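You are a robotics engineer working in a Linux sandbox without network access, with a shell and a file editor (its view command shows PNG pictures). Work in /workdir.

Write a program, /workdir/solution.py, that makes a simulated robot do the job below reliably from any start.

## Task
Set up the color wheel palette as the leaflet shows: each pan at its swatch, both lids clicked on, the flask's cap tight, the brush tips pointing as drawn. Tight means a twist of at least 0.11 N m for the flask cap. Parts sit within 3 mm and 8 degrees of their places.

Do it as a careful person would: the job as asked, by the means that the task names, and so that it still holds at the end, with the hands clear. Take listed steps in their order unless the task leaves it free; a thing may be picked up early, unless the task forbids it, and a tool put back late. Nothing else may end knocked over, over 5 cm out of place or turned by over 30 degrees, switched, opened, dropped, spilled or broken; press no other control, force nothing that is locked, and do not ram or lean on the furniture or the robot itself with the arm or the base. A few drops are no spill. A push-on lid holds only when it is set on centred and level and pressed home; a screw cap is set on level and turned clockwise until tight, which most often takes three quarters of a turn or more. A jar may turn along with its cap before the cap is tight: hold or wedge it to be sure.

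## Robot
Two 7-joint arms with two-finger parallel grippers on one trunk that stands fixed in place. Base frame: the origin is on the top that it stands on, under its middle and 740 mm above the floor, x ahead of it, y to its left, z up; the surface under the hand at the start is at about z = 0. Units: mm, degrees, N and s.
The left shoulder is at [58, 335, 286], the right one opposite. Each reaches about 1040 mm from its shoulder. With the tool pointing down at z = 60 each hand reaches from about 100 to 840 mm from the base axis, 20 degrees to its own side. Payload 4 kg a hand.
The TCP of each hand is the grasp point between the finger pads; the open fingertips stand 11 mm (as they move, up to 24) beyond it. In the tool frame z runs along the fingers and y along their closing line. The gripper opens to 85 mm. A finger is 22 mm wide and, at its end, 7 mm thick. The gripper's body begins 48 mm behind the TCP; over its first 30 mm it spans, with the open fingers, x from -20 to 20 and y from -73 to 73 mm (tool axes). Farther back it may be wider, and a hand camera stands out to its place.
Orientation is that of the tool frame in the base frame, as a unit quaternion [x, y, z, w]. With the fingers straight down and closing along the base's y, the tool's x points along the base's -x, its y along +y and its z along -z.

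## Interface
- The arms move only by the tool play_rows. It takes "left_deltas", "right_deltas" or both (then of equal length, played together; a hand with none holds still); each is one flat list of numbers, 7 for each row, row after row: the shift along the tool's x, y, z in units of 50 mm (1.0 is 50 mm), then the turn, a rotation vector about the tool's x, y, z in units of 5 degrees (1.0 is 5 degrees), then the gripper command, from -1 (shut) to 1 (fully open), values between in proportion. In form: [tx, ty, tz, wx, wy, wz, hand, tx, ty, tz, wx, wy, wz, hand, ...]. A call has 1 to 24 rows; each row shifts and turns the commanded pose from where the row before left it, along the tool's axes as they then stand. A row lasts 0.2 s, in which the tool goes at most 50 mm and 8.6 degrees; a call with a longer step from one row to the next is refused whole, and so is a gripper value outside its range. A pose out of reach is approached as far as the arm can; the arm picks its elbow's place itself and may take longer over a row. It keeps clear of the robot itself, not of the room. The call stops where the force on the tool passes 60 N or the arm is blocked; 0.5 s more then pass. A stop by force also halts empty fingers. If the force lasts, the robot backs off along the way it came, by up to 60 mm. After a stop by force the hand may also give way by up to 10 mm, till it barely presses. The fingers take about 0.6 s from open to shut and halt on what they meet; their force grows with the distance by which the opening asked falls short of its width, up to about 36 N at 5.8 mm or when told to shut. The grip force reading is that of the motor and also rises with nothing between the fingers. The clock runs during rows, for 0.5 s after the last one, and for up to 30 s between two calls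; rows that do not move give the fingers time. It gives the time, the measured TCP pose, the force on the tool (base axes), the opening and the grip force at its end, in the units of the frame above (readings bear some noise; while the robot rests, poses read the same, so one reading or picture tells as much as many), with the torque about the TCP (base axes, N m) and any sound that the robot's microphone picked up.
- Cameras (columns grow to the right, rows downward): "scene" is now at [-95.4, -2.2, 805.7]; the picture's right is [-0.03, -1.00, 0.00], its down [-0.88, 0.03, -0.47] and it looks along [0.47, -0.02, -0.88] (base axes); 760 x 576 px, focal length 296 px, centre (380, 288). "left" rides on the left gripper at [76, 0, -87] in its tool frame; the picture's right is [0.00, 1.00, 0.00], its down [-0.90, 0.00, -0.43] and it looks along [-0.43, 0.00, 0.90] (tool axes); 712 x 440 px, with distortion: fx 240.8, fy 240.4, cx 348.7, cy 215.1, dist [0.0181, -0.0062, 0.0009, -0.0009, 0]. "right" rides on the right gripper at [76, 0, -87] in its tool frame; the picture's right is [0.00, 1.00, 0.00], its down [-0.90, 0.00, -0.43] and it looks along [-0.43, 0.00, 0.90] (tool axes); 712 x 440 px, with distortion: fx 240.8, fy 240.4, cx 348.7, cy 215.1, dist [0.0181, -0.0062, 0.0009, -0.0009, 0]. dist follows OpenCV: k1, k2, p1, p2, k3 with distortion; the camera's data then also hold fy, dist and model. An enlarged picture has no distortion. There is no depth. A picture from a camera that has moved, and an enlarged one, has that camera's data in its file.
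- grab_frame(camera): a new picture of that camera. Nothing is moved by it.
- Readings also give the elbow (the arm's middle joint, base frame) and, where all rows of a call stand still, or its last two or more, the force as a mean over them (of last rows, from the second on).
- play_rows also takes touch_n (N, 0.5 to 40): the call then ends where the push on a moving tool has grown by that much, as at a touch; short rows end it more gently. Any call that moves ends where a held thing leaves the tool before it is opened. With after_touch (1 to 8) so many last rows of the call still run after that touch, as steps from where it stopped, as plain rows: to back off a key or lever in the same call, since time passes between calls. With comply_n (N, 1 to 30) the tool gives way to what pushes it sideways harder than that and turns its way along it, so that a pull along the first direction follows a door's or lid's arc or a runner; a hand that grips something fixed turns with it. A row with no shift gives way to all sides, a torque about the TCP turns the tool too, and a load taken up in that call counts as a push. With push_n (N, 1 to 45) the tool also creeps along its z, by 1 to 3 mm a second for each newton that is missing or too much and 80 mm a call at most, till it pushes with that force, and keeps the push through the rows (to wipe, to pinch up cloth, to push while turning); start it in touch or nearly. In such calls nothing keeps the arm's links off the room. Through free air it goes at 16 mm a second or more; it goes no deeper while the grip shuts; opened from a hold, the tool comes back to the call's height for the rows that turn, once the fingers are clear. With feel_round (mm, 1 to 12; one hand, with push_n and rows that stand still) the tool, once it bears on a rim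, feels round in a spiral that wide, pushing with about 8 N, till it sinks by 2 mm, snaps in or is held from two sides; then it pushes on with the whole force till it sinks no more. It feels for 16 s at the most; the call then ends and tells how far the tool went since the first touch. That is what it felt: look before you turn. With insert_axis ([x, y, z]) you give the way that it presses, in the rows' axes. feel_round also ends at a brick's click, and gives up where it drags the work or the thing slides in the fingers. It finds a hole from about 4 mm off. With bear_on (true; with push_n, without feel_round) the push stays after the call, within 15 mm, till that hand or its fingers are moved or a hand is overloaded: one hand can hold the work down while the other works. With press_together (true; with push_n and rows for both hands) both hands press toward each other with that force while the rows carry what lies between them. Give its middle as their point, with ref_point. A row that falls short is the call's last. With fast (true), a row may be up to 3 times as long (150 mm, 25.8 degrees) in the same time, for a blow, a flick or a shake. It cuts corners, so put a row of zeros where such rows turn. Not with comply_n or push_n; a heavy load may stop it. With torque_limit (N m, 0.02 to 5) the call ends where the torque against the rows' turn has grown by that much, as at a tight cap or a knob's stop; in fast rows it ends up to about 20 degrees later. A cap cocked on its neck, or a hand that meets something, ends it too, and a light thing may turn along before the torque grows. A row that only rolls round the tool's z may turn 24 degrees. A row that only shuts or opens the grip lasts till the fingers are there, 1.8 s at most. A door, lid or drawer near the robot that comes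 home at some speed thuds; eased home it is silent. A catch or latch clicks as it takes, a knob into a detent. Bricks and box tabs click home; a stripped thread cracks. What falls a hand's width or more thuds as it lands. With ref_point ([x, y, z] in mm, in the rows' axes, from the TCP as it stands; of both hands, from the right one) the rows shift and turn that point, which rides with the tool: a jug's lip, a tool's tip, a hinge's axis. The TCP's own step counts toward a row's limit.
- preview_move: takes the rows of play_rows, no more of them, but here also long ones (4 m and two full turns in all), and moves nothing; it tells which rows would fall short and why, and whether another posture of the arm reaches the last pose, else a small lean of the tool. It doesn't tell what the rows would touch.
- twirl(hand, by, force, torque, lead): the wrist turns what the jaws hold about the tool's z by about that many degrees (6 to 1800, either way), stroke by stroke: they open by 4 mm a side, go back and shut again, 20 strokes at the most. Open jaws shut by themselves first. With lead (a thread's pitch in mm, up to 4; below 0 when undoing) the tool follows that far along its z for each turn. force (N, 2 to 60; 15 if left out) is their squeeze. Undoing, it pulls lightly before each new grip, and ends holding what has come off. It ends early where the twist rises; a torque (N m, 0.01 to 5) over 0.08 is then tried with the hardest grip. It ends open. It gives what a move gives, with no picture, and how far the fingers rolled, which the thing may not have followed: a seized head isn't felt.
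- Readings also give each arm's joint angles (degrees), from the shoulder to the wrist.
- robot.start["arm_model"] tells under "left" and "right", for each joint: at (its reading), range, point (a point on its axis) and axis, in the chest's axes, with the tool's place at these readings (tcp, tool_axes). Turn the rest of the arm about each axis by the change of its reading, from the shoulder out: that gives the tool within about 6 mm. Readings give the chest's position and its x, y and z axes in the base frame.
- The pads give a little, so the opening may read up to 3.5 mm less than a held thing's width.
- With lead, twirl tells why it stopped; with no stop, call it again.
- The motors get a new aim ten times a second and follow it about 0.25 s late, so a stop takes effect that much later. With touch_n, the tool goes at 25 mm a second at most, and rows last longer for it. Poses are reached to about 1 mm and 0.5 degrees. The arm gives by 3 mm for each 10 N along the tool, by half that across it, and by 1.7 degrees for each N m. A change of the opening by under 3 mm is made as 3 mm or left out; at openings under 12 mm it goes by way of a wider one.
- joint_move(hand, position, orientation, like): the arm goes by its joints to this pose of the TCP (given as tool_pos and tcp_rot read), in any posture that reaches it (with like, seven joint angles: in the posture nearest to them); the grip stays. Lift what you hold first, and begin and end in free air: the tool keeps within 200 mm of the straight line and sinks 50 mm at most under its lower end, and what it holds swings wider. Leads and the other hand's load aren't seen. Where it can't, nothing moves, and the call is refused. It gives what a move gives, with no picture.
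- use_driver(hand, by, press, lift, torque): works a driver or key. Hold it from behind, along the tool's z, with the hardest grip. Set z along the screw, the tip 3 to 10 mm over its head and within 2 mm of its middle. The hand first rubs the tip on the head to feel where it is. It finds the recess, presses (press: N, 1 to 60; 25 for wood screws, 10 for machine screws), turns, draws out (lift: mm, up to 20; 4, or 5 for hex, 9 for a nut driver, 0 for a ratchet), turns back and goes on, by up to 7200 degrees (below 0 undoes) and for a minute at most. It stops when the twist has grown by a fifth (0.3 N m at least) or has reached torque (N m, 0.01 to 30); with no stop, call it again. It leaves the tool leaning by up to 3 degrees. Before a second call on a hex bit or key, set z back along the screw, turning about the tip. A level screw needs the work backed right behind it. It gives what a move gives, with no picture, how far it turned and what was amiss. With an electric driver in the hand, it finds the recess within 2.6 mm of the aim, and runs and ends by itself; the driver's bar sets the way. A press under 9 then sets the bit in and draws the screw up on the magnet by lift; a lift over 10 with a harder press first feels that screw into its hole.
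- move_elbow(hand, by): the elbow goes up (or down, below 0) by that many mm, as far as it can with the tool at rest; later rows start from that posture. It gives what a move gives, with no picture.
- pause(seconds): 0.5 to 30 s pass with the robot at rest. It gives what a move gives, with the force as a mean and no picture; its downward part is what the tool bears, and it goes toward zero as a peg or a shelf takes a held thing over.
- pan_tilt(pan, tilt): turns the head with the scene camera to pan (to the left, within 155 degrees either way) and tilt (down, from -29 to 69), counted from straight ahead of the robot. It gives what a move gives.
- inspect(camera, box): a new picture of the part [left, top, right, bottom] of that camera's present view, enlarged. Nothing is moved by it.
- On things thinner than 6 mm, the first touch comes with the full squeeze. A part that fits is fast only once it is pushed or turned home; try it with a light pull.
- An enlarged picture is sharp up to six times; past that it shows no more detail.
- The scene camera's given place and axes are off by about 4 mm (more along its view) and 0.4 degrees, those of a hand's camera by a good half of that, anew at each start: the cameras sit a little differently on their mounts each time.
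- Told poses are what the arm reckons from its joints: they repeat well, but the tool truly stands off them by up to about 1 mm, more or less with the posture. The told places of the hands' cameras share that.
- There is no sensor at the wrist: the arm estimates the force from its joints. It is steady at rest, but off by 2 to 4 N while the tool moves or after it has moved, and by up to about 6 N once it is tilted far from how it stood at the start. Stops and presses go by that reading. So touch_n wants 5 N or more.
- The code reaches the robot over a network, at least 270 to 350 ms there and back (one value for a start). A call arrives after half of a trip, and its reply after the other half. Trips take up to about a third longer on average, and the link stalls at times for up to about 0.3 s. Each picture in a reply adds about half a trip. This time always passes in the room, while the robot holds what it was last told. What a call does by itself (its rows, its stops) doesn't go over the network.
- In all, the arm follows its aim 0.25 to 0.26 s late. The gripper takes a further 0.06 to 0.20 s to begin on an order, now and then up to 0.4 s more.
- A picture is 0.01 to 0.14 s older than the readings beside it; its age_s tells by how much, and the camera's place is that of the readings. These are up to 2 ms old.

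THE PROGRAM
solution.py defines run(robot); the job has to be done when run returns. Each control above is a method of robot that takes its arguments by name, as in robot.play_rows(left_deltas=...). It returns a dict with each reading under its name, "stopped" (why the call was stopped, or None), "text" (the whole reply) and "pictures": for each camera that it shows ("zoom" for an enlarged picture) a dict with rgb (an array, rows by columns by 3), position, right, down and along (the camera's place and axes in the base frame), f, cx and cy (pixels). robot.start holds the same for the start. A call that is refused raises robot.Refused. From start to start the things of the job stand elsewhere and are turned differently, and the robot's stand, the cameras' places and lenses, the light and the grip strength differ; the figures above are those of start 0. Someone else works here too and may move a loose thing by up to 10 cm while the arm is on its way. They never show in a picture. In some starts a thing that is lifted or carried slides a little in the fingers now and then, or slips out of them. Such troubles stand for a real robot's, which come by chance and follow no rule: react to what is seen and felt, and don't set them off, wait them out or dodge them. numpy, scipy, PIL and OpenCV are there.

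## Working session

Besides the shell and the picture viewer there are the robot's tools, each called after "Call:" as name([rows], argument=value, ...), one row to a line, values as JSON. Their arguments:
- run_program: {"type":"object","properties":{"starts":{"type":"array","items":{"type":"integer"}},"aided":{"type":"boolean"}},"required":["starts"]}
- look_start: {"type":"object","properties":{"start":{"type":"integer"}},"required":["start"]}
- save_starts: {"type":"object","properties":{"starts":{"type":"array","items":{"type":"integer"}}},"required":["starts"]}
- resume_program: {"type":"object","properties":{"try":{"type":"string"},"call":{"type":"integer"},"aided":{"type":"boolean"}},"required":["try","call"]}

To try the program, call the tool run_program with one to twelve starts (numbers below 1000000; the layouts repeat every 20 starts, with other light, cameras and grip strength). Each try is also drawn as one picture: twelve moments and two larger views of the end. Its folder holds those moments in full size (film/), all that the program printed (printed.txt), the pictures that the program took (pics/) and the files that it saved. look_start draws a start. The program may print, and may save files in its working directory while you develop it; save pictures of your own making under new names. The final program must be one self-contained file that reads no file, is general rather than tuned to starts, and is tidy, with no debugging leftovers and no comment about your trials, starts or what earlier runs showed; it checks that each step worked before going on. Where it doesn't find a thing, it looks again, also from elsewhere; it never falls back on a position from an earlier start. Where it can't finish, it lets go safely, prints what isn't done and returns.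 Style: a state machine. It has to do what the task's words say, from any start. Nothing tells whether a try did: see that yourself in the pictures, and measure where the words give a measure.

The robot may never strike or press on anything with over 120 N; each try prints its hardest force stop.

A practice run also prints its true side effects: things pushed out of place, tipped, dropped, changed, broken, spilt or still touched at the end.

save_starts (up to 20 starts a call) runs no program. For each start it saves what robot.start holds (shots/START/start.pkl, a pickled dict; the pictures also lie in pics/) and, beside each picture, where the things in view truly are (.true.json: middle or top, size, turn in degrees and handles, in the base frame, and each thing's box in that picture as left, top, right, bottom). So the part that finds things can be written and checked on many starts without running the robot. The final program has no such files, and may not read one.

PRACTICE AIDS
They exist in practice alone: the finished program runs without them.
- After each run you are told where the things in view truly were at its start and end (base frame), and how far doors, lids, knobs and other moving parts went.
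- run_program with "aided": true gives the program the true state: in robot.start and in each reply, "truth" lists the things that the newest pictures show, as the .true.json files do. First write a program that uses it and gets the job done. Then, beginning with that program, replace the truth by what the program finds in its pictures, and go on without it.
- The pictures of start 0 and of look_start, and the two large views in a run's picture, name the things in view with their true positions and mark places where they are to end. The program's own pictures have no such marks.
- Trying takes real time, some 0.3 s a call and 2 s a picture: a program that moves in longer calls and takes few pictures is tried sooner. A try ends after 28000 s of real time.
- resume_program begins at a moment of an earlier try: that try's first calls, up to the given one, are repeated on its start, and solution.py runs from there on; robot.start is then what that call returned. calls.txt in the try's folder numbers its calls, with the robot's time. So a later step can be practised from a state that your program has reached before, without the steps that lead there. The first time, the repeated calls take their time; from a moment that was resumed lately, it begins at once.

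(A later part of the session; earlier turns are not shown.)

```bash
cd /workdir && mv old/ed.py . && cat ed.py && cat src/00_head.py src/10_shapes.py
```

```text
def sub(f,a,b):
    s=open('src/'+f).read(); assert s.count(a)==1,(f,a,s.count(a)); open('src/'+f,'w').write(s.replace(a,b))
def subdef(f,start,end,new):
    s=open('src/'+f).read(); assert s.count(start)==1,(start,s.count(start)); i=s.index(start); j=s.index(end,i+len(start)) if end else len(s)
    open('src/'+f,'w').write(s[:i]+new+s[j:])
"""Sets up the color wheel palette as its leaflet shows.

Lengths are in mm, angles in degrees, forces in N. A pose is a 4 x 4 matrix.
A part's frame has its origin in the middle of its foot, z up, x along its length.
"""
import contextlib
import copy
import functools
import itertools
from dataclasses import dataclass
from enum import Enum, auto

import cv2
import numpy as np
from numpy.linalg import inv, norm
from scipy import ndimage
from scipy.optimize import least_squares, linear_sum_assignment
from scipy.spatial.transform import Rotation

UP = np.array([0.0, 0.0, 1.0])


# ------------------------------------------------------------------ poses

def pose(position=(0, 0, 0), rotation=np.eye(3)):
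    count = np.broadcast_shapes(np.shape(position)[:-1], np.shape(rotation)[:-2])
    matrix = np.tile(np.eye(4), (*count, 1, 1))
    matrix[..., :3, :3], matrix[..., :3, 3] = rotation, position
    return matrix


def turn(vector):
    return Rotation.from_rotvec(vector, degrees=True).as_matrix()


def turn_of(rotation):
    return Rotation.from_matrix(rotation).as_rotvec(degrees=True)


def yawed(angle):
    return turn(np.multiply.outer(angle, UP))


def shifted(frame, shift):
    moved = frame.copy()
    moved[..., :3, 3] += shift
    return moved


def apply(frame, points):
    return np.asarray(points, float) @ np.swapaxes(frame[..., :3, :3], -1, -2) + (
        frame[..., None, :3, 3] if frame.ndim > 2 else frame[:3, 3])


def unit(vectors):
    return vectors / np.maximum(norm(vectors, axis=-1, keepdims=True), 1e-9)


def yaw_of(frame):
    return np.degrees(np.arctan2(frame[..., 1, 0] - frame[..., 0, 1], frame[..., 0, 0] + frame[..., 1, 1]))


def tilt_of(frame):
    return np.degrees(np.arccos(np.clip(frame[2, 2], -1, 1)))


def wrapped(angle, period=360.0):
    return (angle + period / 2) % period - period / 2


def angle_between(first, second):
    cosine = ((first[..., :3, :3] * second[..., :3, :3]).sum((-1, -2)) - 1) / 2
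    return np.degrees(np.arccos(np.clip(cosine, -1, 1)))


def tool_down(yaw, lean=0.0):
    """Fingers down; at yaw 0 the camera is on the robot's side, and a lean raises it."""
    return yawed(yaw) @ turn([0, 180 + lean, 0])


def level(frame):
    return pose(frame[:3, 3], yawed(yaw_of(frame)))


def between(start, end, share, spin=0.0):
    """The pose at a share of the straight way from start to end, turning about the vertical by about spin."""
    share = np.asarray(share, float)
    spin = spin + wrapped(yaw_of(end @ inv(start)) - spin)
    rest = turn_of(inv(start)[..., :3, :3] @ yawed(-spin) @ end[..., :3, :3])
    return pose(start[..., :3, 3] + share[..., None] * (end - start)[..., :3, 3],
                yawed(share * spin) @ start[..., :3, :3] @ turn(share[..., None] * rest))


# ------------------------------------------------------------------ shapes

@dataclass
class Solid:
    """A block with rounded upright corners, standing on the origin of its frame."""
    frame: np.ndarray
    size: tuple
    corner: float = 0.0

    def at(self, frame):
        return Solid(frame @ self.frame, self.size, self.corner)

    def local(self, points):
        return apply(inv(self.frame), points) - UP * self.size[2] / 2

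    def distance(self, points):
        beyond = np.abs(self.local(points)) - np.array(self.size) / 2
        across = norm(np.maximum(beyond[..., :2] + self.corner, 0), axis=-1) - self.corner
        return np.maximum(across, beyond[..., 2])

    def hides(self, eye, points):
        start, half = self.local(eye), np.array(self.size) / 2 + 0.4
        way = self.local(points) - start + 1e-9
        first, second = (-half - start) / way, (half - start) / way
        enters, leaves = np.minimum(first, second).max(-1), np.maximum(first, second).min(-1)
        return (enters < leaves) & (enters > 0) & (enters < 1)

    def skin(self, spacing):
        """Points all over its surface."""
        lines = [np.linspace(-side / 2, side / 2, int(side / spacing) + 2) for side in self.size]
        points = np.array(list(itertools.product(*lines)))
        points = points[(np.abs(points) >= np.array(self.size) / 2).any(1)]
        core = np.array(self.size[:2]) / 2 - self.corner
        inner = np.clip(points[:, :2], -core, core)
        rest = points[:, :2] - inner
        points[:, :2] = inner + unit(rest) * np.abs(rest).max(1, keepdims=True)
        return apply(self.frame, points + UP * self.size[2] / 2)


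def block(xs, ys, zs, corner=0.0):
    size = tuple(abs(high - low) for low, high in (xs, ys, zs))
    return Solid(pose([np.mean(xs), np.mean(ys), min(zs)]), size, corner)


def post(x, y, radius, zs):
    return block((x - radius, x + radius), (y - radius, y + radius), zs, radius)


# An edge shows while the cosine between its outward way and the way to the eye lies in its window.
ALWAYS, NEAR, FAR, CONTOUR = (-1, 1), (0.15, 1), (-1, -0.02), (-0.131, 0.131)
# Outward across an edge the picture gets whiter or darker, changes between red and green, or changes in any way.
WHITER, MUCH_WHITER, DARKER, HUE, ANY = 1, 0.3, -1, 2, 0
EDGE = np.dtype([("point", float, 3), ("along", float, 3), ("out", float, 3),
                 ("change", float), ("window", float, 2)])


def edges(points, along, out, change, window=ALWAYS):
    made = np.zeros(len(points), EDGE)
    made["point"], made["along"], made["out"] = points, along, out
    made["change"], made["window"] = change, window
    return made


def moved(model, frame):
    made = model.copy()
    made["point"] = apply(frame, model["point"])
    made["along"], made["out"] = (model[name] @ frame[:3, :3].T for name in ("along", "out"))
    return made


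def spokes(angles):
    angles = np.radians(angles)
    return np.column_stack([np.cos(angles), np.sin(angles), 0 * angles])


def circle(radius, z, *look, angles=range(0, 360, 9)):
    out = spokes(angles)
    return edges(out * radius + UP * z, np.cross(UP, out), out, *look)


def rectangle(half_x, half_y, z, *look, corner=2.0, spacing=2.5):
    sides = []
    for out, (away, half) in zip(spokes([0, 90, 180, 270]), [(half_x, half_y), (half_y, half_x)] * 2):
        along = np.cross(UP, out)
        steps = np.linspace(corner - half, half - corner, int(2 * half / spacing))
        sides.append(edges(out * away + steps[:, None] * along + UP * z, along, out, *look))
    return np.concatenate(sides)


def barrel(radius, zs, angles=range(0, 360, 15), change=ANY, flare=0.0):
    """The lines in which an upright cylinder, or a cone that flares by so much, ends for the eye."""
    out = spokes(angles)
    return np.concatenate([edges(out * (radius + flare * (z - zs[0])) + UP * z, unit(UP + flare * out),
                                 unit(out - flare * UP), change, CONTOUR) for z in zs])


# ------------------------------------------------------------------ pictures

class View:
    """A picture without distortion, its camera's pose, and the solids that block its sight."""

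    def __init__(self, tiles, mount=np.eye(4), blinds=()):
        first = tiles[0]
        axes = Rotation.from_matrix(np.transpose([first["right"], first["down"], first["along"]]))
        self.told = pose(first["position"], axes.as_matrix())
        self.frame, self.blinds, self.focal = self.told @ mount, list(blinds), first["f"]
        spans = np.array([(np.array([[0, 0], tile["rgb"].shape[1::-1]]) - (tile["cx"], tile["cy"]))
                          * self.focal / tile["f"] for tile in tiles])
        self.centre = -spans[:, 0].min(0) - 0.5
        self.size = np.round(spans[:, 1].max(0) - spans[:, 0].min(0)).astype(int)
        self.rgb = np.zeros((self.size[1], self.size[0], 3), np.uint8)
        for tile in tiles:
            scale = self.focal / tile["f"]
            offset = self.centre - scale * (np.array([tile["cx"], tile["cy"]]) - 0.5)
            cv2.warpAffine(np.ascontiguousarray(tile["rgb"]), np.column_stack([np.eye(2) * scale, offset]),
                           self.size.tolist(), self.rgb, borderMode=cv2.BORDER_TRANSPARENT)

    @property
    def eye(self):
        return self.frame[:3, 3]

    def behind(self, solids):
        """The same view with more solids in its way."""
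        view = copy.copy(self)
        view.blinds = [*self.blinds, *solids]
        return view

    def project(self, points):
        local = (points - self.eye) @ self.frame[:3, :3]
        return local[..., :2] / np.maximum(local[..., 2:], 1) * self.focal + self.centre

    def onto(self, pixels, z):
        """Where the pixels' rays meet the level z."""
        flat = (np.asarray(pixels) - self.centre) / self.focal
        rays = np.concatenate([flat, np.ones_like(flat[..., :1])], -1) @ self.frame[:3, :3].T
        return self.eye + rays * (z - self.eye[2]) / np.minimum(rays[..., 2:], -0.1)

    def grain(self, points):
        """The size of a pixel at the points."""
        return (points - self.eye) @ self.frame[:3, 2] / self.focal

    def sees(self, points, blinds=()):
        pixels = self.project(points)
        seen = ((pixels > 6) & (pixels < self.size - 7)).all(-1)
        for solid in [*self.blinds, *blinds]:
            seen &= ~solid.hides(self.eye, points)
        return seen

    def colours(self, points):
        pixels = self.project(points).reshape(-1, 2).astype(np.float32)
        padded = np.resize(pixels, (len(pixels) // 1024 + 1, 1024, 2))
        found = cv2.remap(self.rgb, padded, None, cv2.INTER_LINEAR, borderMode=cv2.BORDER_REPLICATE)
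        return found.reshape(-1, 3)[:len(pixels)].reshape(points.shape).astype(np.float32)

    def visible(self, model, frames, blinds=()):
        """The edges' points and ways along and across, as the eye sees them, and which show."""
        points = apply(frames, model["point"])
        along, out = (model[name] @ np.swapaxes(frames[..., :3, :3], -1, -2) for name in ("along", "out"))
        across = unit(np.cross(self.eye - points, along))
        facing = (np.cross(along, across) * out).sum(-1)
        shown = (facing >= model["window"][:, 0]) & (facing <= model["window"][:, 1])
        shown[shown] = self.sees(points[shown], blinds)
        return points, along, across * np.sign((across * out).sum(-1, keepdims=True)), shown

    def find_edges(self, points, along, across, change, reach):
        """How far across each edge the picture has it, and how clearly (0 to 1)."""
        step = max(0.5 * np.median(self.grain(points)), reach / 14)
        offsets = step * np.arange(-int(reach / step) - 4, int(reach / step) + 5)
        profile = self.colours(points[:, None, None] + offsets[:, None, None] * across[:, None, None]
                               + np.linspace(-0.8, 0.8, 5)[:, None] * along[:, None, None]).mean(2)
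        slope = 4 * ndimage.gaussian_filter1d(channels(profile), 1.3, axis=1, order=1)
        clarity = np.tanh(contrast(slope, change[:, None]) / 80)
        peaks = (clarity[:, 1:-1] > clarity[:, :-2]) & (clarity[:, 1:-1] >= clarity[:, 2:])
        nearness = np.exp(-0.7 * (offsets[1:-1] / (reach + step)) ** 2) * (abs(offsets[1:-1]) < reach + step)
        best = np.argmax(peaks * np.sqrt(np.maximum(clarity[:, 1:-1], 0)) * nearness, axis=1)
        before, peak, after = (np.arctanh(0.999 * clarity[np.arange(len(best)), best + k]) for k in range(3))
        fine = np.clip(0.5 * (before - after) / np.minimum(before - 2 * peak + after, -1e-6), -1, 1)
        return offsets[best + 1] + step * fine, np.clip(8 * peak - 0.3, 0, 1) * (best > 0)


def channels(colours):
    """Red, green and blue with their whiteness and redness."""
    red, green = colours[..., :1], colours[..., 1:2]
    return np.concatenate([colours, colours.min(-1, keepdims=True), 150 * (red - green) / (red + green + 20)], -1)


def contrast(step, change):
    """How much of a step in the channels is of the wanted sort."""
    return np.select([change == ANY, change == HUE], [norm(step[..., :3], axis=-1) / 1.5, abs(step[..., 4])],
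                     change * step[..., 3])


def nudged(frame, step, pivot):
    """The frame shifted by step[:3] and turned about the pivot by step[3:]."""
    rotation = turn(step[..., 3:])
    return pose(rotation @ (frame[:3, 3] - pivot) + pivot + step[..., :3], rotation @ frame[:3, :3])


def equations(view, model, frame, reach, blinds):
    """For each edge that shows: its place, the way across, its miss, its weight, and if it agrees."""
    points, along, across, shown = view.visible(model, frame, blinds)
    points, along, across = points[shown], along[shown], across[shown]
    if not shown.any():
        return points, across, *np.zeros((3, 0))
    miss, clarity = view.find_edges(points, along, across, model["change"][shown], reach)
    noise = 0.1 + 0.4 * view.grain(points)
    weight = clarity / (noise ** 2 + 0.1 * reach ** 2) / (1 + (miss / (noise + 0.3 * reach)) ** 2) ** 2
    return points, across, miss, weight, clarity * (np.abs(miss) < 0.15 + 1.5 * noise)


def fit(model, view, guess, spread, reach=2.5, axes=np.eye(3), blinds=()):
    """The pose that lays the model's edges on the picture's, and the share of edges that agree.

    spread: how far the guess may be off along and about the given axes.
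    """
    frame, total = guess, np.zeros(6)
    basis = np.kron(np.eye(2), axes)
    stiffness = basis @ np.diag(1 / np.square(spread)) @ basis.T
    middle = model["point"].mean(0)
    for span in np.geomspace(reach, 0.5, 7):
        points, across, miss, weight, agree = equations(view, model, frame, span, blinds)
        if len(points) < 12:
            return guess, 0.0
        pivot = apply(frame, middle)
        effect = np.hstack([across, np.radians(np.cross(points - pivot, across))])
        weighted = effect.T * weight / 3
        step = np.linalg.solve(weighted @ effect + stiffness, weighted @ miss - stiffness @ total)
        frame, total = nudged(frame, step, pivot), total + step
    return frame, agree.mean()


def best_guess(model, view, guesses, blinds=()):
    """The guess at which the model's edges meet most contrast."""
    points, _, across, shown = view.visible(model, guesses, blinds)
    step = channels(view.colours(points + 0.7 * across)) - channels(view.colours(points - 0.7 * across))
    score = (np.tanh(contrast(step, model["change"]) / 40) * shown).sum(1) / (shown.sum(1) + 10)
    return guesses[np.argmax(score)]


def tries(frame, pivot, *spans, axes=np.eye(3)):
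    """The frame nudged by every mix of the six spans' steps, along and about the axes."""
    steps = np.array(list(itertools.product(*spans)), float)
    return nudged(frame, steps @ np.kron(np.eye(2), axes.T), pivot)
```

```bash
cd /workdir && cat src/15_kit.py src/17_find.py
```

```text
# ------------------------------------------------------------------ the kit

MAT_TOP, WHEEL_TOP = 6.0, 23.0
LEAFLET_FOOT = 178.0
# In the wheel's frame: what parts may lie on, from the mat up to the rims of the wells.
BOARD = block((-126, 126), (-197, 133), (-WHEEL_TOP, 0), 18)
TERRACES = [block((-133, 167), (-373, 307), (-WHEEL_TOP, MAT_TOP - WHEEL_TOP)), BOARD, post(0, 0, 108, (0, 4.5))]
# What the hands keep clear of: the board, the leaning leaflets behind it, the brushes' cradles.
FIXTURES = [BOARD, block((0, 20), (-700, 700), (0, 310)).at(pose([LEAFLET_FOOT, 0, -WHEEL_TOP], turn([0, 28, 0]))),
            *(block((x - 3, x + 3), (-180, -132), (0, 14)) for x in (-60, 0))]


def ground_under(points, wheel):
    """The height of the highest terrace at each point or close beside it."""
    local, heights = apply(inv(wheel), points), 0
    for solid in TERRACES:
        local[..., 2] = solid.frame[2, 3]
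        heights = np.where(solid.distance(local) < 2, WHEEL_TOP + solid.frame[2, 3] + solid.size[2], heights)
    return heights


# Each paint: its swatch's bearing on the wheel, and its colour beside a white of 250.
PAINTS = {"scarlet": (-90, (211, 19, 21)), "orange": (-60, (240, 103, 22)),
          "ochre": (-30, (191, 138, 27)), "lemon": (0, (250, 242, 102)),
          "turquoise": (150, (11, 186, 194)), "ultramarine": (180, (30, 64, 218)),
          "violet": (-150, (137, 44, 190)), "rose": (-120, (241, 107, 188)),
          "black": (30, (24, 24, 25)), "gray": (60, (112, 117, 127)),
          "umber": (90, (94, 40, 19)), "sap green": (120, (70, 176, 32))}


@dataclass(eq=False)
class Kind:
    name: str
    body: Solid
    period: float        # the turn about z after which it looks the same; 0 if round
    model: np.ndarray    # its edges
    patch: tuple         # its plain patch: the height, and the ranges of length and width
    spots: np.ndarray    # where its colour shows
    whites: np.ndarray   # where it is white
    tints: dict          # the colours that it comes in
    hold: float          # the height of the fingertips over its foot in a grip
    sunk: float          # how deep it sits in or over its seat
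    yaws: tuple = (0,)   # the turns to try on its patch's direction
    raised: float = 0.0  # how high it mostly lies over the ground
    drawn_on: float = 0  # how much lower it sits once it is fastened


def grid(xs, ys, zs):
    return np.array(list(itertools.product(xs, ys, zs)), float)


def brush_edges():
    """The edges of a brush's handle: its sides, the taper and the end of its butt, and its front end."""
    top, butt = spokes(range(105, 256, 10)), spokes(range(130, 231, 20))
    upright = [barrel(4.8, range(-50, 49, 7), change=HUE),
               barrel(2.0, np.arange(-59.5, -56, 0.8), change=HUE, flare=0.5),
               edges(butt * 1.8 - UP * 60, np.cross(UP, butt), -UP, HUE),
               edges(top * 4.8 + UP * 50, np.cross(UP, top), UP, HUE)]
    return moved(np.concatenate(upright), pose([0, 0, 4.8], turn([0, 90, 0])))


def flask_edges():
    corner = moved(barrel(4.5, range(5, 38, 4), range(0, 91, 15)), pose([14.5, 14.5, 0]))
    return np.concatenate([
        circle(6.4, 53, WHITER, angles=range(0, 360, 15)), circle(9.3, 52.4, ANY, FAR),
        rectangle(18.9, 18.9, 39, ANY, (-0.55, -0.02), corner=5),
        rectangle(17, 17, 42, ANY, (-1, -0.55), corner=5), rectangle(19, 19, 1, ANY, NEAR, corner=5),
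        *(moved(corner, pose(rotation=yawed(angle))) for angle in range(0, 360, 90))])


NOWHERE = np.zeros((0, 3))
PAN = Kind("pan", block((-16, 16), (-10, 10), (0, 11), 1), 180,
           np.concatenate([rectangle(15.04, 9, 11.05, MUCH_WHITER), rectangle(16.1, 10.05, 10.9, DARKER),
                           rectangle(15.7, 9.7, 1.05, ANY, NEAR)]),
           (11, (17, 40), (9, 25)), grid(range(-12, 13, 4), range(-6, 7, 4), [11]),
           rectangle(15.5, 9.5, 11, ANY)["point"],
           {f"{name} pan": colour for name, (_, colour) in PAINTS.items()}, 4.3, 4.8, (-4, 0, 4))
CUP = Kind("cup", post(0, 0, 18, (0, 24)), 0,
           np.concatenate([circle(14.97, 24, WHITER), circle(18, 23, ANY, FAR), circle(18, 1, ANY, NEAR),
                           circle(17.05, 24, DARKER, NEAR), barrel(18.1, range(4, 21, 4))]),
           (24, (25, 36), (21, 34)), grid(range(-8, 9, 4), range(-8, 9, 4), [24]),
           circle(16, 24, ANY)["point"], {"cup": (120, 118, 115)}, 14.0, 5.1)
LID = Kind("lid", post(0, 0, 21, (0, 11)), 0,
           np.concatenate([circle(21.1, 10, ANY, FAR), circle(21, 0, ANY, NEAR),
                           circle(20.1, 11, ANY, NEAR), barrel(21.1, (3, 6))]),
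           (9, (35, 58), (33, 50)), grid(range(-12, 13, 6), range(-12, 13, 6), [11]),
           NOWHERE, {"lid": (35, 90, 190)}, 2.5, 5.4, drawn_on=0.8)
FLASK = Kind("flask", block((-19, 19), (-19, 19), (0, 53), 4.5), 90, flask_edges(),
             (53, (9, 16), (7, 15)), grid((-3, 0, 3), (-3, 0, 3), [53]),
             NOWHERE, {"flask": (55, 88, 95)}, 27.0, 8.0, range(-44, 45, 4))
CAP = Kind("cap", post(0, 0, 14, (0, 13.5)), 0,
           np.concatenate([circle(13.8, 12.7, ANY, FAR), circle(13.9, 0.3, ANY, NEAR),
                           circle(12.9, 13.5, ANY, NEAR), barrel(14, (3, 6, 9))]),
           (11, (21, 44), (20, 36)), grid(range(-8, 9, 4), range(-8, 9, 4), [13.5]),
           NOWHERE, {"cap": (56, 55, 56)}, 4.0, 2.0, drawn_on=7.3)
BRUSH = Kind("brush", block((-60, 103), (-4.8, 4.8), (0, 9.6), 1), 360, brush_edges(),
             (5, (92, 128), (6, 16)), grid(range(-45, 46, 6), (-3, 3), [8]),
             NOWHERE, {"red brush": (170, 22, 20), "green brush": (35, 115, 50)}, -4.0, 6.0,
             (-2, -1, 0, 1, 2), 10.0)
KINDS = (PAN, CUP, LID, FLASK, CAP, BRUSH)


@dataclass(eq=False)
class Step:
    """One part of the leaflet: its seat in the wheel's frame, or on the part of an earlier step."""
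    name: str
    kind: Kind
    tint: str
    seat: np.ndarray
    under: "Step" = None
    placed: np.ndarray = None    # where its part was seen to sit, in the wheel's frame
    setbacks: int = 0


def leaflet():
    steps = [Step(f"{name} pan", PAN, f"{name} pan", pose(rotation=yawed(bearing)) @ pose([88, 0, 0]))
             for name, (bearing, _) in PAINTS.items()]
    cups = [Step(f"{side} cup", CUP, "cup", pose([0, y, 0])) for side, y in (("left", 46.2), ("right", -46.2))]
    lids = [Step(f"{cup.name}'s lid", LID, "lid", pose([0, 0, 18.6]), cup) for cup in cups]
    flask = Step("flask", FLASK, "flask", pose())
    return [*steps, *cups, *lids, flask, Step("flask's cap", CAP, "cap", pose([0, 0, 51]), flask),
            Step("green brush", BRUSH, "green brush", pose([-30, -171, 7.2])),
            Step("red brush", BRUSH, "red brush", pose([-30, -141, 7.2]))]


def wheel_edges():
    """The rims of the wheel's wells, and its swatches."""
    well = np.concatenate([
        moved(np.concatenate([rectangle(16.43, 10.4, 3.7, WHITER, corner=2.5, spacing=5),
                              rectangle(18.98, 12.96, 4.8, DARKER, corner=4, spacing=5)]), pose([88, 0, 0])),
        circle(118.26, 0, ANY, angles=range(-7, 8, 2))])
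    ring = np.concatenate([circle(18.53, 3.93, WHITER, angles=range(0, 360, 15)),
                           circle(21.51, 5.05, DARKER, angles=range(0, 360, 15))])
    return np.concatenate([
        *(moved(well, pose(rotation=yawed(angle))) for angle in range(0, 360, 30)),
        *(moved(ring, pose([0, y, 0])) for y in (-46.2, 46.2)),
        rectangle(19.49, 19.49, 6.9, WHITER, spacing=4), rectangle(22.6, 22.6, 8, DARKER, corner=4, spacing=4)])


WHEEL = wheel_edges()


# ------------------------------------------------------------------ finding things

@dataclass(eq=False)
class Thing:
    kind: Kind
    frame: np.ndarray
    agreement: float
    unlike: dict    # for each tint of its kind, how unlike it looks
    grain: float    # the size of a pixel on it

    @property
    def solid(self):
        return self.kind.body.at(self.frame)

    @property
    def middle(self):
        return apply(self.frame, UP * self.kind.body.size[2] / 2)

    @property
    def tint(self):
        return min(self.unlike, key=self.unlike.get)

    @property
    def oddness(self):
        return self.unlike[self.tint]

    @property
    def merit(self):
        return self.agreement - 0.5 * self.oddness - tilt_of(self.frame) / 300

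    def shows_in(self, view):
        return view.sees(apply(self.frame, self.kind.spots)).all()

    def overlaps(self, other):
        return min(self.solid.distance(other.middle), other.solid.distance(self.middle)) < 2


def hue_of(colours):
    """Each colour's hue as a pure colour, and how much of it there is (0 for gray, up to 1)."""
    low, high = np.min(colours, -1, keepdims=True), np.max(colours, -1, keepdims=True)
    return (colours - low) / (high - low + 1), np.minimum((high - low) / (0.3 * high + 10), 1)[..., 0]


def unlikeness(colours, wanted, white=None):
    """How unlike the colours are to the wanted ones; 0 is alike, 1 quite different."""
    (hue, strength), (wanted_hue, wanted_strength) = hue_of(colours), hue_of(np.array(wanted))
    if white is None:
        brightest, dimmest = np.max(colours, -1) / 160, np.max(colours, -1) / 330
    else:
        brightest = np.max(colours, -1) / np.maximum(white, 1)
        dimmest = brightest / np.interp(white, (230, 250), (1, 1.35))
    shade = np.max(wanted, -1) / 250
    return norm([np.minimum(strength, wanted_strength) * norm(hue - wanted_hue, axis=-1),
                 0.7 * (strength - wanted_strength),
                 1.5 * (shade - np.clip(shade, dimmest, brightest))], axis=0)


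def as_thing(kind, view, frame, agreement=1.0, percentile=50):
    """The part with its colour judged; a high percentile leaves out what lies in shadow."""
    spots, whites = (apply(frame, points) for points in (kind.spots, kind.whites))
    colour = np.percentile(view.colours(spots), percentile, axis=0)
    white = np.percentile(view.colours(whites).max(1), 70) if len(whites) else None
    return Thing(kind, frame, agreement,
                 {tint: float(unlikeness(colour, wanted, white)) for tint, wanted in kind.tints.items()},
                 float(view.grain(frame[:3, 3])))


@functools.lru_cache(1)
def patches(view):
    """Compact patches that stand out all around: their middle's pixel, length, width and yaw."""
    whiteness = cv2.GaussianBlur(view.rgb.min(2), (0, 0), 0.6)
    redness = cv2.GaussianBlur(view.rgb[..., 0].astype(np.float32) - view.rgb[..., 1], (0, 0), 2)
    roughness = cv2.morphologyEx(cv2.GaussianBlur(view.rgb, (0, 0), 1), cv2.MORPH_GRADIENT, np.ones((3, 3))).max(2)
    masks = itertools.chain((whiteness > level for level in (*range(14, 80, 6), *range(80, 250, 10))),
                            (redness > level for level in (-65, -50, -38, -28, 45, 65, 85, 110)),
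                            (roughness > level for level in (5, 8, 13, 22)))
    found = []
    for mask in masks:
        for outline in cv2.findContours(mask.astype(np.uint8), cv2.RETR_LIST, cv2.CHAIN_APPROX_NONE)[0]:
            if not 36 < len(outline) < 2500:
                continue
            flat = view.onto(outline[:, 0], 15)[:, :2].astype(np.float32)
            middle, sides, yaw = cv2.minAreaRect(flat)
            if cv2.contourArea(flat) > 0.66 * sides[0] * sides[1] and min(sides) > 5:
                found.append((view.project(np.array([*middle, 15])), max(sides), min(sides),
                              yaw + 90 * (sides[1] > sides[0])))
    return found


def patches_like(view, z, lengths, widths):
    """One place and yaw for each cluster of patches that have the size when at the level z."""
    clusters = []
    scale = (view.eye[2] - z) / (view.eye[2] - 15)
    for pixel, length, width, yaw in patches(view):
        if lengths[0] < length * scale < lengths[1] and widths[0] < width * scale < widths[1]:
            place = view.onto(pixel, z)
            near = [cluster for cluster in clusters if norm(cluster[0][0] - place) < 3.5]
            if near:
                near[0].append((place, yaw))
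            else:
                clusters.append([(place, yaw)])
    return [cluster[len(cluster) // 2] for cluster in sorted(clusters, key=len, reverse=True)]


def find_wheel(view):
    """The wheel's frame from its ring of swatches, or None."""
    bearings = np.array([bearing for bearing, _ in PAINTS.values()])
    colours = np.array([colour for _, colour in PAINTS.values()])
    guesses = np.array([pose(place, yawed(yaw + 90 + flip)) @ pose([-114, 0, 0]) @ pose(rotation=yawed(-bearing))
                        for place, yaw in patches_like(view, WHEEL_TOP, (28, 44), (5, 13))
                        for flip in (0, 180) for bearing in bearings])
    if not len(guesses):
        return None
    swatches, gaps = (apply(guesses, 114 * spokes(bearings + shift)) for shift in (0, 15))
    unlike = unlikeness(view.colours(swatches), colours, view.colours(gaps).min(-1))
    likeness = (np.maximum(1 - unlike / 0.7, 0) * view.sees(swatches)).sum(1)
    for best in np.argsort(-likeness)[:3]:
        if likeness[best] < 2.5:
            break
        frame = guesses[best]
        frame = best_guess(WHEEL[::5], view, tries(frame, frame[:3, 3], range(-6, 7), range(-6, 7),
                                                   [0], [0], [0], range(-3, 4)))
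        for tilt in (0.1, 0.5):
            frame, agreement = fit(WHEEL, view, frame, (3, 3, 5, tilt, tilt, 2), 2)
        if agreement > 0.3:
            return frame
    return None


def by_its_ends(view, frame, turns):
    """A brush's frame slid along the line in which it shows, to where its handle's ends are seen."""
    middle = apply(frame, [-5, 0, 4.8])
    across = unit(np.cross(middle - view.eye, frame[:3, 0]))
    axes = np.column_stack([frame[:3, 0], across, np.cross(frame[:3, 0], across)])
    guesses = [tries(nudged(frame, np.append(np.zeros(3), frame[:3, 2] * angle), middle), middle,
                     np.arange(-14, 14, 0.7), [0], (0, -2, 2, -4, 4, -7, 7), [0], [0], [0], axes=axes)
               for angle in turns]
    return best_guess(BRUSH.model[np.abs(BRUSH.model["point"][:, 0] + 1) > 50], view, np.concatenate(guesses))


def settle(kind, view, near, scope=1):
    """The part that lies within scope of the pose near, level or leaning."""
    few = kind.model[::1 if kind is BRUSH else 1 + len(kind.model) // 110]
    top, steps = UP * kind.patch[0], range(-scope, scope + 1)
    flat = pose(apply(near, top) - top, yawed(yaw_of(near)))
    axes = flat[:3, :3]

    def fitted(guess, leeway, reach=1.5):
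        spread = (3, 3, 5, 0.1 if kind is BRUSH else leeway, leeway, 6)
        frame, agreement = fit(kind.model, view, guess, spread, reach, axes)
        if kind is BRUSH:
            return fit(kind.model, view, by_its_ends(view, frame, (0, 180)), spread, 1, axes)
        return frame, agreement

    def leaning(start, bearing):
        shifts, yaws = (-1.5, 0, 1.5), (-6, 0, 6) if kind in (PAN, FLASK) else [0]
        return best_guess(few, view, tries(start, apply(start, top), shifts, shifts, [0], [0], (10, 17, 24), yaws,
                                           axes=axes @ yawed(bearing)))

    guesses = tries(flat, apply(flat, top), steps, steps, [0], [0], [0], kind.yaws, axes=axes)
    frame, agreement = fitted(best_guess(few, view, guesses), 0.2)
    if 0.15 < agreement < 0.95:
        start = shifted(frame, apply(flat, top) - apply(frame, top)) if agreement < 0.5 else frame
        guesses = [near, *(leaning(start, bearing) for bearing in range(0, 360, 180 if kind is BRUSH else 45))]
        best, _ = max((fitted(guess, 8, 2) for guess in guesses), key=lambda result: result[1])
        best, better = fitted(best, 8)
        if better > agreement + 0.05:
            frame, agreement = best, better
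    return as_thing(kind, view, frame, agreement, 85 if kind is PAN else 50)


def aligned(thing, frame):
    """Of the poses in which the thing looks the same, the one nearest to the frame."""
    turned = yaw_of(inv(thing.frame) @ frame)
    period = thing.kind.period
    return thing.frame @ pose(rotation=yawed(turned - wrapped(turned, period) if period else turned))


def centred(kind, held, planned):
    """A part's pose in the tool's frame once the pads have pushed it square and to their middle."""
    pitch = turn_of(held[:3, :3] @ planned[:3, :3].T)[1]
    return pose(held[:3, 3] * (1, 0, 1), turn([0, pitch, 0]) @ planned[:3, :3])


def gripped(kind, view, guess, tool, width):
    """The pose of the part in the fingers, where it may have slid and turned between the pads."""
    x, y, _ = apply(inv(tool) @ guess, kind.model["point"]).T
    model, axes = kind.model[(x > 13) | (np.abs(y - np.mean(y)) < width / 2 - 0.6)], tool[:3, :3]
    frame, agreement = fit(model, view, guess, (2, 1, 0.7, 0.7, 3, 0.7), 2, axes)
    if agreement < 0.9:
        guesses = tries(guess, apply(tool, UP * 20), np.arange(-9, 9.1, 1), [0], np.arange(-3, 9.1, 1.5), [0],
                        np.arange(-6, 6.1) * (2 if kind is BRUSH else 5), [0], axes=axes)
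        slid, better = fit(model, view, best_guess(model[::1 + len(model) // 100], view, guesses),
                           (2, 1, 3, 1, 5, 1), 1.5, axes)
        if better > agreement + (0.07 if kind.period else 0.2):
            return slid, better
    return frame, agreement


def find_things(view, wheel):
    """The parts that the view shows on this side of the leaflets."""
    found = []
    for kind, ground in itertools.product(KINDS, (MAT_TOP / 2, WHEEL_TOP)):
        height, lengths, widths = kind.patch
        for place, yaw in patches_like(view, ground + kind.raised + height, lengths, widths):
            local = apply(inv(wheel), place) * (1, 1, 0)
            if local[0] > LEAFLET_FOOT or (BOARD.distance(local) <= 0) != (ground == WHEEL_TOP):
                continue
            rough = as_thing(kind, view, pose(place - UP * height, yawed(yaw)))
            if rough.oddness < 0.55 and not any(other.merit > 0.75 and rough.overlaps(other) for other in found):
                thing = settle(kind, view, rough.frame, 1 if kind in (PAN, FLASK) else 5)
                if thing.merit > (0.62 if ground == WHEEL_TOP else 0.54) and thing.shows_in(view):
                    found.append(thing)
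    things = []
    for thing in sorted(found, key=lambda thing: 0.3 * (thing.kind is CAP) - thing.merit):
        if not any(thing.overlaps(other) for other in things):
            things.append(thing)
    return things


def lens_mount(views, wheels):
    """From the wheel as several views have it: how the camera sits off its told place, the wheel, the worst miss."""
    marks = 90 * spokes([0, 90, 180, 270])

    def misses(values):
        mount = pose(values[:3], turn(values[3:6]))
        true = apply(pose([*values[6:8], WHEEL_TOP], yawed(values[8])), marks)
        seen = [apply(view.told @ mount @ inv(view.frame) @ wheel, marks) for view, wheel in zip(views, wheels)]
        return np.append(seen - true, values[:6] * np.repeat([0.1, 1], 3))

    solved = least_squares(misses, [0, 0, 0, 0, 0, 0, *wheels[0][:2, 3], yaw_of(wheels[0])])
    return (pose(solved.x[:3], turn(solved.x[3:6])), pose([*solved.x[6:8], WHEEL_TOP], yawed(solved.x[8])),
            np.abs(solved.fun).max())
```

```bash
cd /workdir && cat src/20_chain.py src/30_robot.py src/40_plan.py
```

```text
# ------------------------------------------------------------------ kinematics

class Chain:
    """An arm's seven joints; its methods work on many postures at once."""

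    def __init__(self, model, chest):
        self.limits = np.array(model["range"], float)
        self.points = apply(chest, model["point"])
        self.axes = unit(np.array(model["axis"]) @ chest[:3, :3].T)
        tool_axes = Rotation.from_matrix(np.transpose(model["tool_axes"])).as_matrix()
        self.tool = chest @ pose(model["tcp"], tool_axes)
        tools, points, axes = self.forward(-np.array([model["at"]]))
        self.tool, self.points, self.axes = tools[0], points[0], axes[0]
        self.shoulder = self.points[1]

    def forward(self, postures):
        """The tool's pose, and a point and the direction of each joint's axis."""
        count = len(postures)
        rotation, origin = np.tile(np.eye(3), (count, 1, 1)), np.zeros((count, 3))
        points, axes = np.empty((count, 7, 3)), np.empty((count, 7, 3))
        for joint, angle in enumerate(np.radians(postures).T[:, :, None, None]):
            cross = np.cross(np.eye(3), self.axes[joint])
            points[:, joint] = rotation @ self.points[joint] + origin
            axes[:, joint] = rotation @ self.axes[joint]
            rotation = rotation @ (np.eye(3) + np.sin(angle) * cross
                                   + (1 - np.cos(angle)) * cross @ cross)
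            origin = points[:, joint] - rotation @ self.points[joint]
        return pose(origin, rotation) @ self.tool, points, axes

    def follow(self, postures, goals, rounds=2):
        """The least joint motion toward the goals, as the arm makes it, and what is missed."""
        for _ in range(rounds):
            tools, points, axes = self.forward(postures)
            twist = goals[:, :3, :3] @ np.swapaxes(tools[:, :3, :3], 1, 2)
            error = np.hstack([(goals[:, :3, 3] - tools[:, :3, 3]) / 300,
                               (twist[:, [2, 0, 1], [1, 2, 0]] - twist[:, [1, 2, 0], [2, 0, 1]]) / 2])
            effect = np.concatenate([np.cross(axes, tools[:, None, :3, 3] - points) / 300, axes], 2)
            square = np.swapaxes(effect, 1, 2) @ effect + 1e-5 * np.eye(6)
            step = (effect @ np.linalg.solve(square, error[..., None]))[..., 0]
            postures = postures + np.clip(np.degrees(step), -25, 25)
        return postures, norm(error, axis=1) * 300

    def reach(self, goals, swivels):
        """Elbow-up postures for the goals, with the upper arm rolled by the swivels."""
        wrists = apply(goals, [apply(inv(self.tool), self.points[5])])[:, 0]
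        toward = wrists - self.shoulder
        postures = np.zeros((len(goals), 7))
        bearing = np.degrees(np.arctan2(toward[:, 1], toward[:, 0])) * np.sign(self.axes[0, 2])
        postures[:, 0], postures[:, 1] = bearing + 0.7 * swivels, 25
        postures[:, 2], postures[:, 3] = swivels, 110
        free = [0, 1, 3]
        for _ in range(8):
            _, points, axes = self.forward(postures)
            effect = np.cross(axes[:, free], points[:, [5]] - points[:, free])
            square = np.swapaxes(effect, 1, 2) @ effect + np.eye(3)
            step = (effect @ np.linalg.solve(square, (wrists - points[:, 5])[..., None]))[..., 0]
            postures[:, free] += np.clip(np.degrees(step), -25, 25)
        forearm = self.forward(postures)[0][:, :3, :3] @ self.tool[:3, :3].T
        rest = np.swapaxes(forearm, 1, 2) @ goals[:, :3, :3] @ self.tool[:3, :3].T
        angles = np.degrees(np.stack([np.arctan2(rest[:, 1, 2], rest[:, 0, 2]),
                                      np.arccos(np.clip(rest[:, 2, 2], -1, 1)),
                                      np.arctan2(rest[:, 2, 1], -rest[:, 2, 0])], 1))
        postures[:, 4:] = angles * np.sign(self.axes[[4, 5, 6], [2, 1, 2]])
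        postures, missed = self.follow(postures, goals)
        return wrapped(postures), missed

    def slack(self, postures):
        """Degrees left to the nearest joint limit or to a stretched-out wrist."""
        room = np.minimum(postures - self.limits[:, 0], self.limits[:, 1] - postures)
        room[:, 3] *= 3
        return np.minimum(room.min(1), 1.5 * np.abs(postures[:, 5]) - 8)


# ------------------------------------------------------------------ the robot

class Setback(Exception):
    """A move or a check did not work out."""


def tip_reach(opening):
    """How far the fingertips stand beyond the TCP."""
    return float(np.interp(opening, [20, 32, 44, 60, 85], [24, 23.2, 21.8, 18.5, 10.7]))


def gripper(opening):
    """The solids of the palm and the fingers, in the tool's frame."""
    tip, half, palm = tip_reach(opening), opening / 2, 64 + opening / 9
    return [block((-20, 20), (-palm, palm), (-78, -48)),
            *(block((-x, x), (side * (half + inner), side * (half + outer)), (tip - top, tip - bottom))
              for x, inner, outer, bottom, top in ((11, 0, 7, 0, 38), (11, 3, 14, 7, 38), (14, 0, 34, 36, 72))
              for side in (-1, 1))]


WRIST = np.vstack([solid.skin(18) for solid in (
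    post(0, 0, 40, (-140, -78)), block((60, 96), (-16, 16), (-115, -80)),
    block((-57, -28), (-25, 25), (-130, -86)), block((-46, 72), (-46, 46), (-165, -140)),
    post(0, 0, 48, (-300, -165)))])
TRUNK = [post(0, 0, 60, (0, 80)), block((0, 80), (-32, 32), (0, 80)), post(0, 0, 35, (0, 800)),
         post(60, 333, 48, (0, 340)), post(60, -333, 48, (0, 340))]
SWIVELS = (-55, -30, -80)
TRAVEL_HEIGHT = 140.0    # of the fingertips; a move by the joints may sink 50 under it
WIDE_OPEN = 85.0


@functools.lru_cache(32)
def hand_points(opening):
    """Points on the hand, and the room that each is given."""
    skin = np.vstack([solid.skin(6) for solid in gripper(opening)])
    return np.vstack([skin, WRIST]), np.repeat([0, 7], [len(skin), len(WRIST)])


def clearance(tools, opening, solids):
    """The hand's least distance from the solids."""
    points, room = hand_points(round(opening))
    points = apply(np.reshape(tools, (-1, 4, 4)), points)
    return min((solid.distance(points) - room).min() for solid in solids)


class Camera:
    """Takes enlarged pictures, alone or joined to one view."""

    def __init__(self, robot, name):
        self.robot, self.name, self.mount = robot, name, np.eye(4)
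        self.whole = View([robot.start["pictures"][name]])

    def look(self, frame, points, tiles=(1, 1), blinds=()):
        """A view of the points, for which the camera stands at frame."""
        self.whole.frame = frame
        size, tiles = self.whole.size, np.array(tiles)
        pixels = np.clip(self.whole.project(points), 0, size)
        stride = 0.96 * (tiles - 1) + 1
        tile = size * min(max(1 / 6, *(np.ptp(pixels, axis=0) / stride / size)), *(1 / stride))
        corner = np.clip((pixels.min(0) + pixels.max(0) - tile * stride) / 2, 0, size - tile * stride)
        pictures = []
        for index in itertools.product(*map(range, tiles)):
            low = np.floor(np.maximum(corner + 0.96 * tile * index, 0))
            box = [*low, *np.minimum(low + np.round(tile), size)]
            pictures.append(self.robot.inspect(camera=self.name, box=list(map(int, box)))["pictures"]["zoom"])
        return View(pictures, self.mount, blinds)


def around(place, radius):
    return place + radius * spokes(range(0, 360, 30))


GROUND = grid(range(20, 561, 30), range(-630, 631, 30), [15])


class Arm:
    """An arm with its hand and camera. It keeps the commanded pose, on which rows build."""

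    def __init__(self, robot, side):
        self.robot, self.side, self.sign, self.reply = robot, side, 1 if side == "left" else -1, robot.start
        chest = pose(robot.start["chest position"], np.transpose(robot.start["chest axes"]))
        self.chain = Chain(robot.start["arm_model"][side], chest)
        self.camera = Camera(robot, side)
        self.lens = inv(self.tool) @ self.camera.whole.told
        self.aim, self.opening, self.holds, self.heard = self.tool, WIDE_OPEN, None, ""
        self.home = pose([350, self.sign * 500, 280], tool_down(self.sign * 30))

    def read(self, name):
        return self.reply[f"{self.side}_{name}"]

    @property
    def tool(self):
        return pose(self.read("tool_pos"), Rotation.from_quat(self.read("tcp_rot")).as_matrix())

    @property
    def tip(self):
        return apply(self.tool, UP * tip_reach(self.read("width")))

    def look(self, points, tiles=(1, 1)):
        blinds = [solid.at(self.tool) for solid in gripper(self.read("width") + 2)]
        return self.camera.look(self.tool @ self.lens, points, tiles, blinds)

    def gazes(self, place, height, yaws):
        """Poses of the tool, at the height, in which its camera is aimed at the place."""
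        tools = pose(rotation=np.array([tool_down(yaw, lean) for yaw in yaws for lean in (0, 20)]))
        eyes, ways = (tools @ self.lens)[:, :3, 3], (tools @ self.lens)[:, :3, 2]
        return shifted(tools, place - eyes - ways * (place[2] - height - eyes[:, 2:]) / ways[:, 2:])

    def vantages(self):
        """Postures from which the hand looks over its side of the table, and how well each shows each GROUND point."""
        places = grid(range(150, 451, 75), self.sign * np.arange(-50, 551, 100), [220])
        axes = [tool_down(yaw, lean) for yaw in range(0, 360, 45) for lean in (0, 25)]
        tools = pose(places[:, None], np.array(axes)).reshape(-1, 4, 4)
        postures, missed = self.chain.reach(tools, np.full(len(tools), SWIVELS[0]))
        good = [n for n in np.flatnonzero((missed < 1) & (self.chain.slack(postures) > 10))
                if clearance(tools[n], WIDE_OPEN, TRUNK) > 25]
        self.camera.whole.frame, eyes = self.lens, (tools[good] @ self.lens)[:, None, :3, 3]
        seen = self.camera.whole.sees(apply(inv(tools[good]), GROUND), gripper(WIDE_OPEN))
        for solid in TRUNK:
            seen &= ~solid.hides(eyes, GROUND)
        return postures[good], seen * np.interp(unit(eyes - GROUND)[..., 2], (0.6, 0.85), (0, 1))

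    def play(self, frames, **options):
        """Moves through the poses; tells whether a touch ended it."""
        for first in range(0, len(frames), 24):
            chunk = frames[first:first + 24]
            steps = inv([self.aim, *chunk[:-1]]) @ chunk
            rows = np.column_stack([steps[:, :3, 3] / 50, turn_of(steps[:, :3, :3]) / 5,
                                    np.full(len(chunk), 2 * self.opening / WIDE_OPEN - 1)])
            self.reply = self.robot.play_rows(**{f"{self.side}_deltas": rows.ravel().tolist()}, **options)
            self.heard += str(self.reply.get("heard") or "")
            stopped, short = self.reply["stopped"], "out of reach" in self.reply["text"]
            self.aim = self.tool if stopped or short else chunk[-1]
            if self.holds and self.read("width") < self.holds - 5:
                self.holds = None
                raise Setback("it slipped out of the fingers")
            if stopped and "as much as was asked" in stopped:
                return True
            if stopped or short:
                raise Setback(stopped or "a pose is out of reach")
        return False

    def line(self, *goals, step=25.0, spin=0.0, **options):
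        """Moves straight from goal to goal, turning by about spin on the way to the last."""
        frames = [self.aim]
        for goal in goals:
            twist = spin if goal is goals[-1] else 0.0
            angle = np.hypot(twist, angle_between(frames[-1], goal))
            count = int(max(norm(goal[:3, 3] - frames[-1][:3, 3]) / step, angle / 7)) + 1
            frames.extend(between(frames[-1], goal, np.arange(1, count + 1) / count, twist))
        return self.play(np.array(frames[1:]), **options)

    def lift(self, by, **options):
        return self.line(shifted(self.aim, UP * by), **options)

    def true_to(self, goal):
        """The pose to command for the goal, given how the tool now stands off its command beyond its play in z."""
        off = (self.aim - self.tool)[:3, 3]
        return shifted(goal, off - UP * np.clip(off[2], -1, 1))

    def grip(self, opening):
        self.opening, self.holds = float(np.clip(opening, 0, WIDE_OPEN)), None
        self.play(self.aim[None])

    def take(self, width):
        """Shuts the fingers on a thing of that width."""
        self.grip(0)
        if abs(self.read("width") - width) > 3.5:
            raise Setback("the fingers did not close on it")
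        self.holds, self.heard = self.read("width"), ""

    def twirl(self, **options):
        """Turns what the fingers hold, stroke by stroke; tells by how much."""
        self.holds = None
        self.reply = self.robot.twirl(hand=self.side, **options)
        self.aim, self.opening = self.tool, self.read("width")
        return abs(self.reply["fingers rolled"])

    def rise(self):
        """Brings the empty hand up to where it can travel, and opens it."""
        if self.tip[2] < TRAVEL_HEIGHT - 15:
            self.lift(TRAVEL_HEIGHT - self.tip[2], step=35)
        if self.opening < WIDE_OPEN:
            self.grip(WIDE_OPEN)

    def postures_at(self, goals):
        postures, missed = self.chain.reach(np.repeat(goals, len(SWIVELS), 0), np.tile(SWIVELS, len(goals)))
        return postures[missed < 1]

    def travel(self, postures, solids):
        """Goes by the joints to the handiest of the postures that it can reach on a clear way."""
        self.rise()
        slack = self.chain.slack(postures)
        for height in (0, 300) if (slack > 1).any() else ():
            if height:
                self.lift(max(height - self.aim[2, 3], 40), step=35)
            now = np.array(self.read("joint angles"))
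            cost = np.abs(postures - now).max(1) + 8 * np.maximum(25 - slack, 0)
            for posture in postures[[index for index in np.argsort(cost) if slack[index] > 1][:6]]:
                way = self.chain.forward(np.linspace(now, posture, 14))[0]
                if clearance(way[1:], WIDE_OPEN, solids) > 5 and self.swing(way[-1], posture):
                    return
        raise Setback("there is no clear way for the arm")

    def swing(self, goal, posture):
        try:
            self.reply = self.robot.joint_move(hand=self.side, position=goal[:3, 3].tolist(), like=posture.tolist(),
                                               orientation=Rotation.from_matrix(goal[:3, :3]).as_quat().tolist())
        except self.robot.Refused:
            return False
        self.aim = self.tool
        if self.reply["stopped"]:
            raise Setback(self.reply["stopped"])
        return True

    def park(self, solids):
        if norm(self.tool[:3, 3] - self.home[:3, 3]) > 20:
            self.travel(self.postures_at(self.home[None]), solids)


# ------------------------------------------------------------------ planning a move

@dataclass
class Plan:
    arm: Arm
    grasp: np.ndarray      # the tool in the part's frame
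    width: float           # of the part, between the pads
    opening: float         # of the fingers on their way to it
    posture: np.ndarray    # of the arm where it looks at the part
    twist: np.ndarray      # the part in its seat's frame
    spin: float            # the turn about the vertical on the way there
    height: float          # of the part's foot on that way


def backed(tools, height):
    """The tool drawn back along its own axis by the given height."""
    return shifted(tools, tools[..., :3, 2] / tools[..., 2:3, 2] * np.asarray(height)[..., None])


def lookouts(tools):
    return backed(tools, TRAVEL_HEIGHT + 24 - tools[..., 2, 3])


def grasps(thing, wheel):
    """The ways to take a part by its sides above the ground, each with the part's width there and a cost."""
    kind, size = thing.kind, thing.kind.body.size
    found, highest = [], 4 if kind is BRUSH else size[2] - 2
    for yaw, lean in itertools.product(range(0, 360, 180 if kind is BRUSH else 90 if kind.period else 20),
                                       (0, 10, 20, 30, 40, -10, -20)):
        width, axes = size[0 if yaw % 180 == 90 else 1], tool_down(yaw, lean)
        corners = grid((-11, 11), np.outer((-1, 1), (width / 2, width / 2 + 13)).ravel(), [0]) @ axes.T
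        usual = min(kind.hold + max(-corners[:, 2].min() - 1, 0), highest)
        corners = apply(thing.frame, corners + UP * usual)
        extra = max((ground_under(corners, wheel) + 1.3 - corners[:, 2]).max(), 0) / thing.frame[2, 2]
        if usual + extra <= highest:
            cost = abs(lean) * (3 if kind in (CAP, BRUSH) else 0.8) + 12 * (width > size[1]) + 5 * extra
            found.append((pose(UP * (usual + extra) - axes[:, 2] * tip_reach(width), axes), width, cost))
    if not found:
        raise Setback("the fingers cannot get at it")
    return [np.array(column) for column in zip(*found)]


def plan_move(arms, thing, seat, wheel, height, solids, shunned):
    """The easiest way to bring the thing to its seat, with its foot carried at the height."""
    kind = thing.kind
    holds, widths, hold_costs = grasps(thing, wheel)
    twists = pose(rotation=yawed(np.arange(0, 360, kind.period or 30)))
    options = []
    for arm in arms:
        if arm.sign * thing.frame[1, 3] < -220:
            continue
        chain = arm.chain
        hold, swivel = np.indices((len(holds), len(SWIVELS))).reshape(2, -1)
        picks = thing.frame @ holds[hold]
        postures, missed = chain.reach(picks, np.take(SWIVELS, swivel))
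        looking, missed_there = chain.follow(postures, lookouts(picks), 5)
        slack = np.minimum(chain.slack(postures), chain.slack(looking))
        good = np.flatnonzero((np.maximum(missed, missed_there) < 1) & (slack > 4))
        if not len(good):
            continue
        pick, twist, long_way = grid(good, range(len(twists)), range(2)).astype(int).T
        places = seat @ twists[twist] @ holds[hold[pick]]
        spins = wrapped(yaw_of(places @ inv(picks[pick])))
        spins -= 360 * np.sign(spins) * long_way
        useful = np.abs(spins) < (270 if kind.period else 130)
        pick, twist, places, spins = (each[useful] for each in (pick, twist, places, spins))
        starts = shifted(picks[pick], UP * (height - thing.frame[2, 3]))
        ends = shifted(places, UP * (height - seat[2, 3]))
        moving, slack = postures[pick], slack[pick]
        for goals in (*(between(starts, ends, share, spins) for share in np.linspace(0, 1, 13)), places):
            moving, missed = chain.follow(moving, goals, 3)
            slack = np.minimum(slack, np.where(missed < 3, chain.slack(moving), -1))
        costs = (hold_costs[hold[pick]] + 1.2 * np.maximum(20 - slack, 0) + 0.04 * np.abs(spins)
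                 + 0.02 * np.abs(looking[pick] - arm.read("joint angles")).max(1) + 2 * (swivel[pick] > 0)
                 + 20 * (arm.sign * (thing.frame[1, 3] - seat[1, 3]) < 0))
        for other, tool in shunned:
            alike = (15 * (other is arm) * (angle_between(picks, tool) < 25)
                     + 10 * (np.abs(picks[:, :3, 1] @ tool[:3, 1]) > 0.85))
            costs += (alike * (norm((picks - tool)[:, :3, 3], axis=1) < 30))[pick]
        options += [(costs[n], Plan(arm, holds[hold[pick[n]]], widths[hold[pick[n]]], 0, looking[pick[n]],
                                    twists[twist[n]], spins[n], height), starts[n], ends[n])
                    for n in np.flatnonzero(slack > 4)]
    return roomiest(sorted(options, key=lambda option: option[0]), thing, seat, solids)


def roomiest(options, thing, seat, solids):
    """Of the options in the order of their cost, the best when the room for the hand counts too."""
    known = {}

    def room(tool, opening):
        key = (np.round(tool, 2) + 0).tobytes(), opening
        if key not in known:
            known[key] = clearance(tool, opening, solids)
        return known[key]

    best, least = None, np.inf
    for cost, plan, start, end in options:
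        if cost >= least:
            break
        pick, place = thing.frame @ plan.grasp, seat @ plan.twist @ plan.grasp
        plan.opening = plan.width + (14 if room(pick, plan.width + 14) > 3 else 8)
        rooms = np.array([room(pick, plan.opening), room(place, plan.width + 7), room(lookouts(pick), WIDE_OPEN) - 5])
        cost += 6 * np.maximum(4 - rooms, 0).sum()
        if cost < least and rooms.min() > 0.3:
            if clearance(between(start, end, np.linspace(0, 1, 7), plan.spin), plan.width, solids) > 0.3:
                best, least = plan, cost
    if best is None:
        raise Setback("no hand can bring it to its place")
    return best
```

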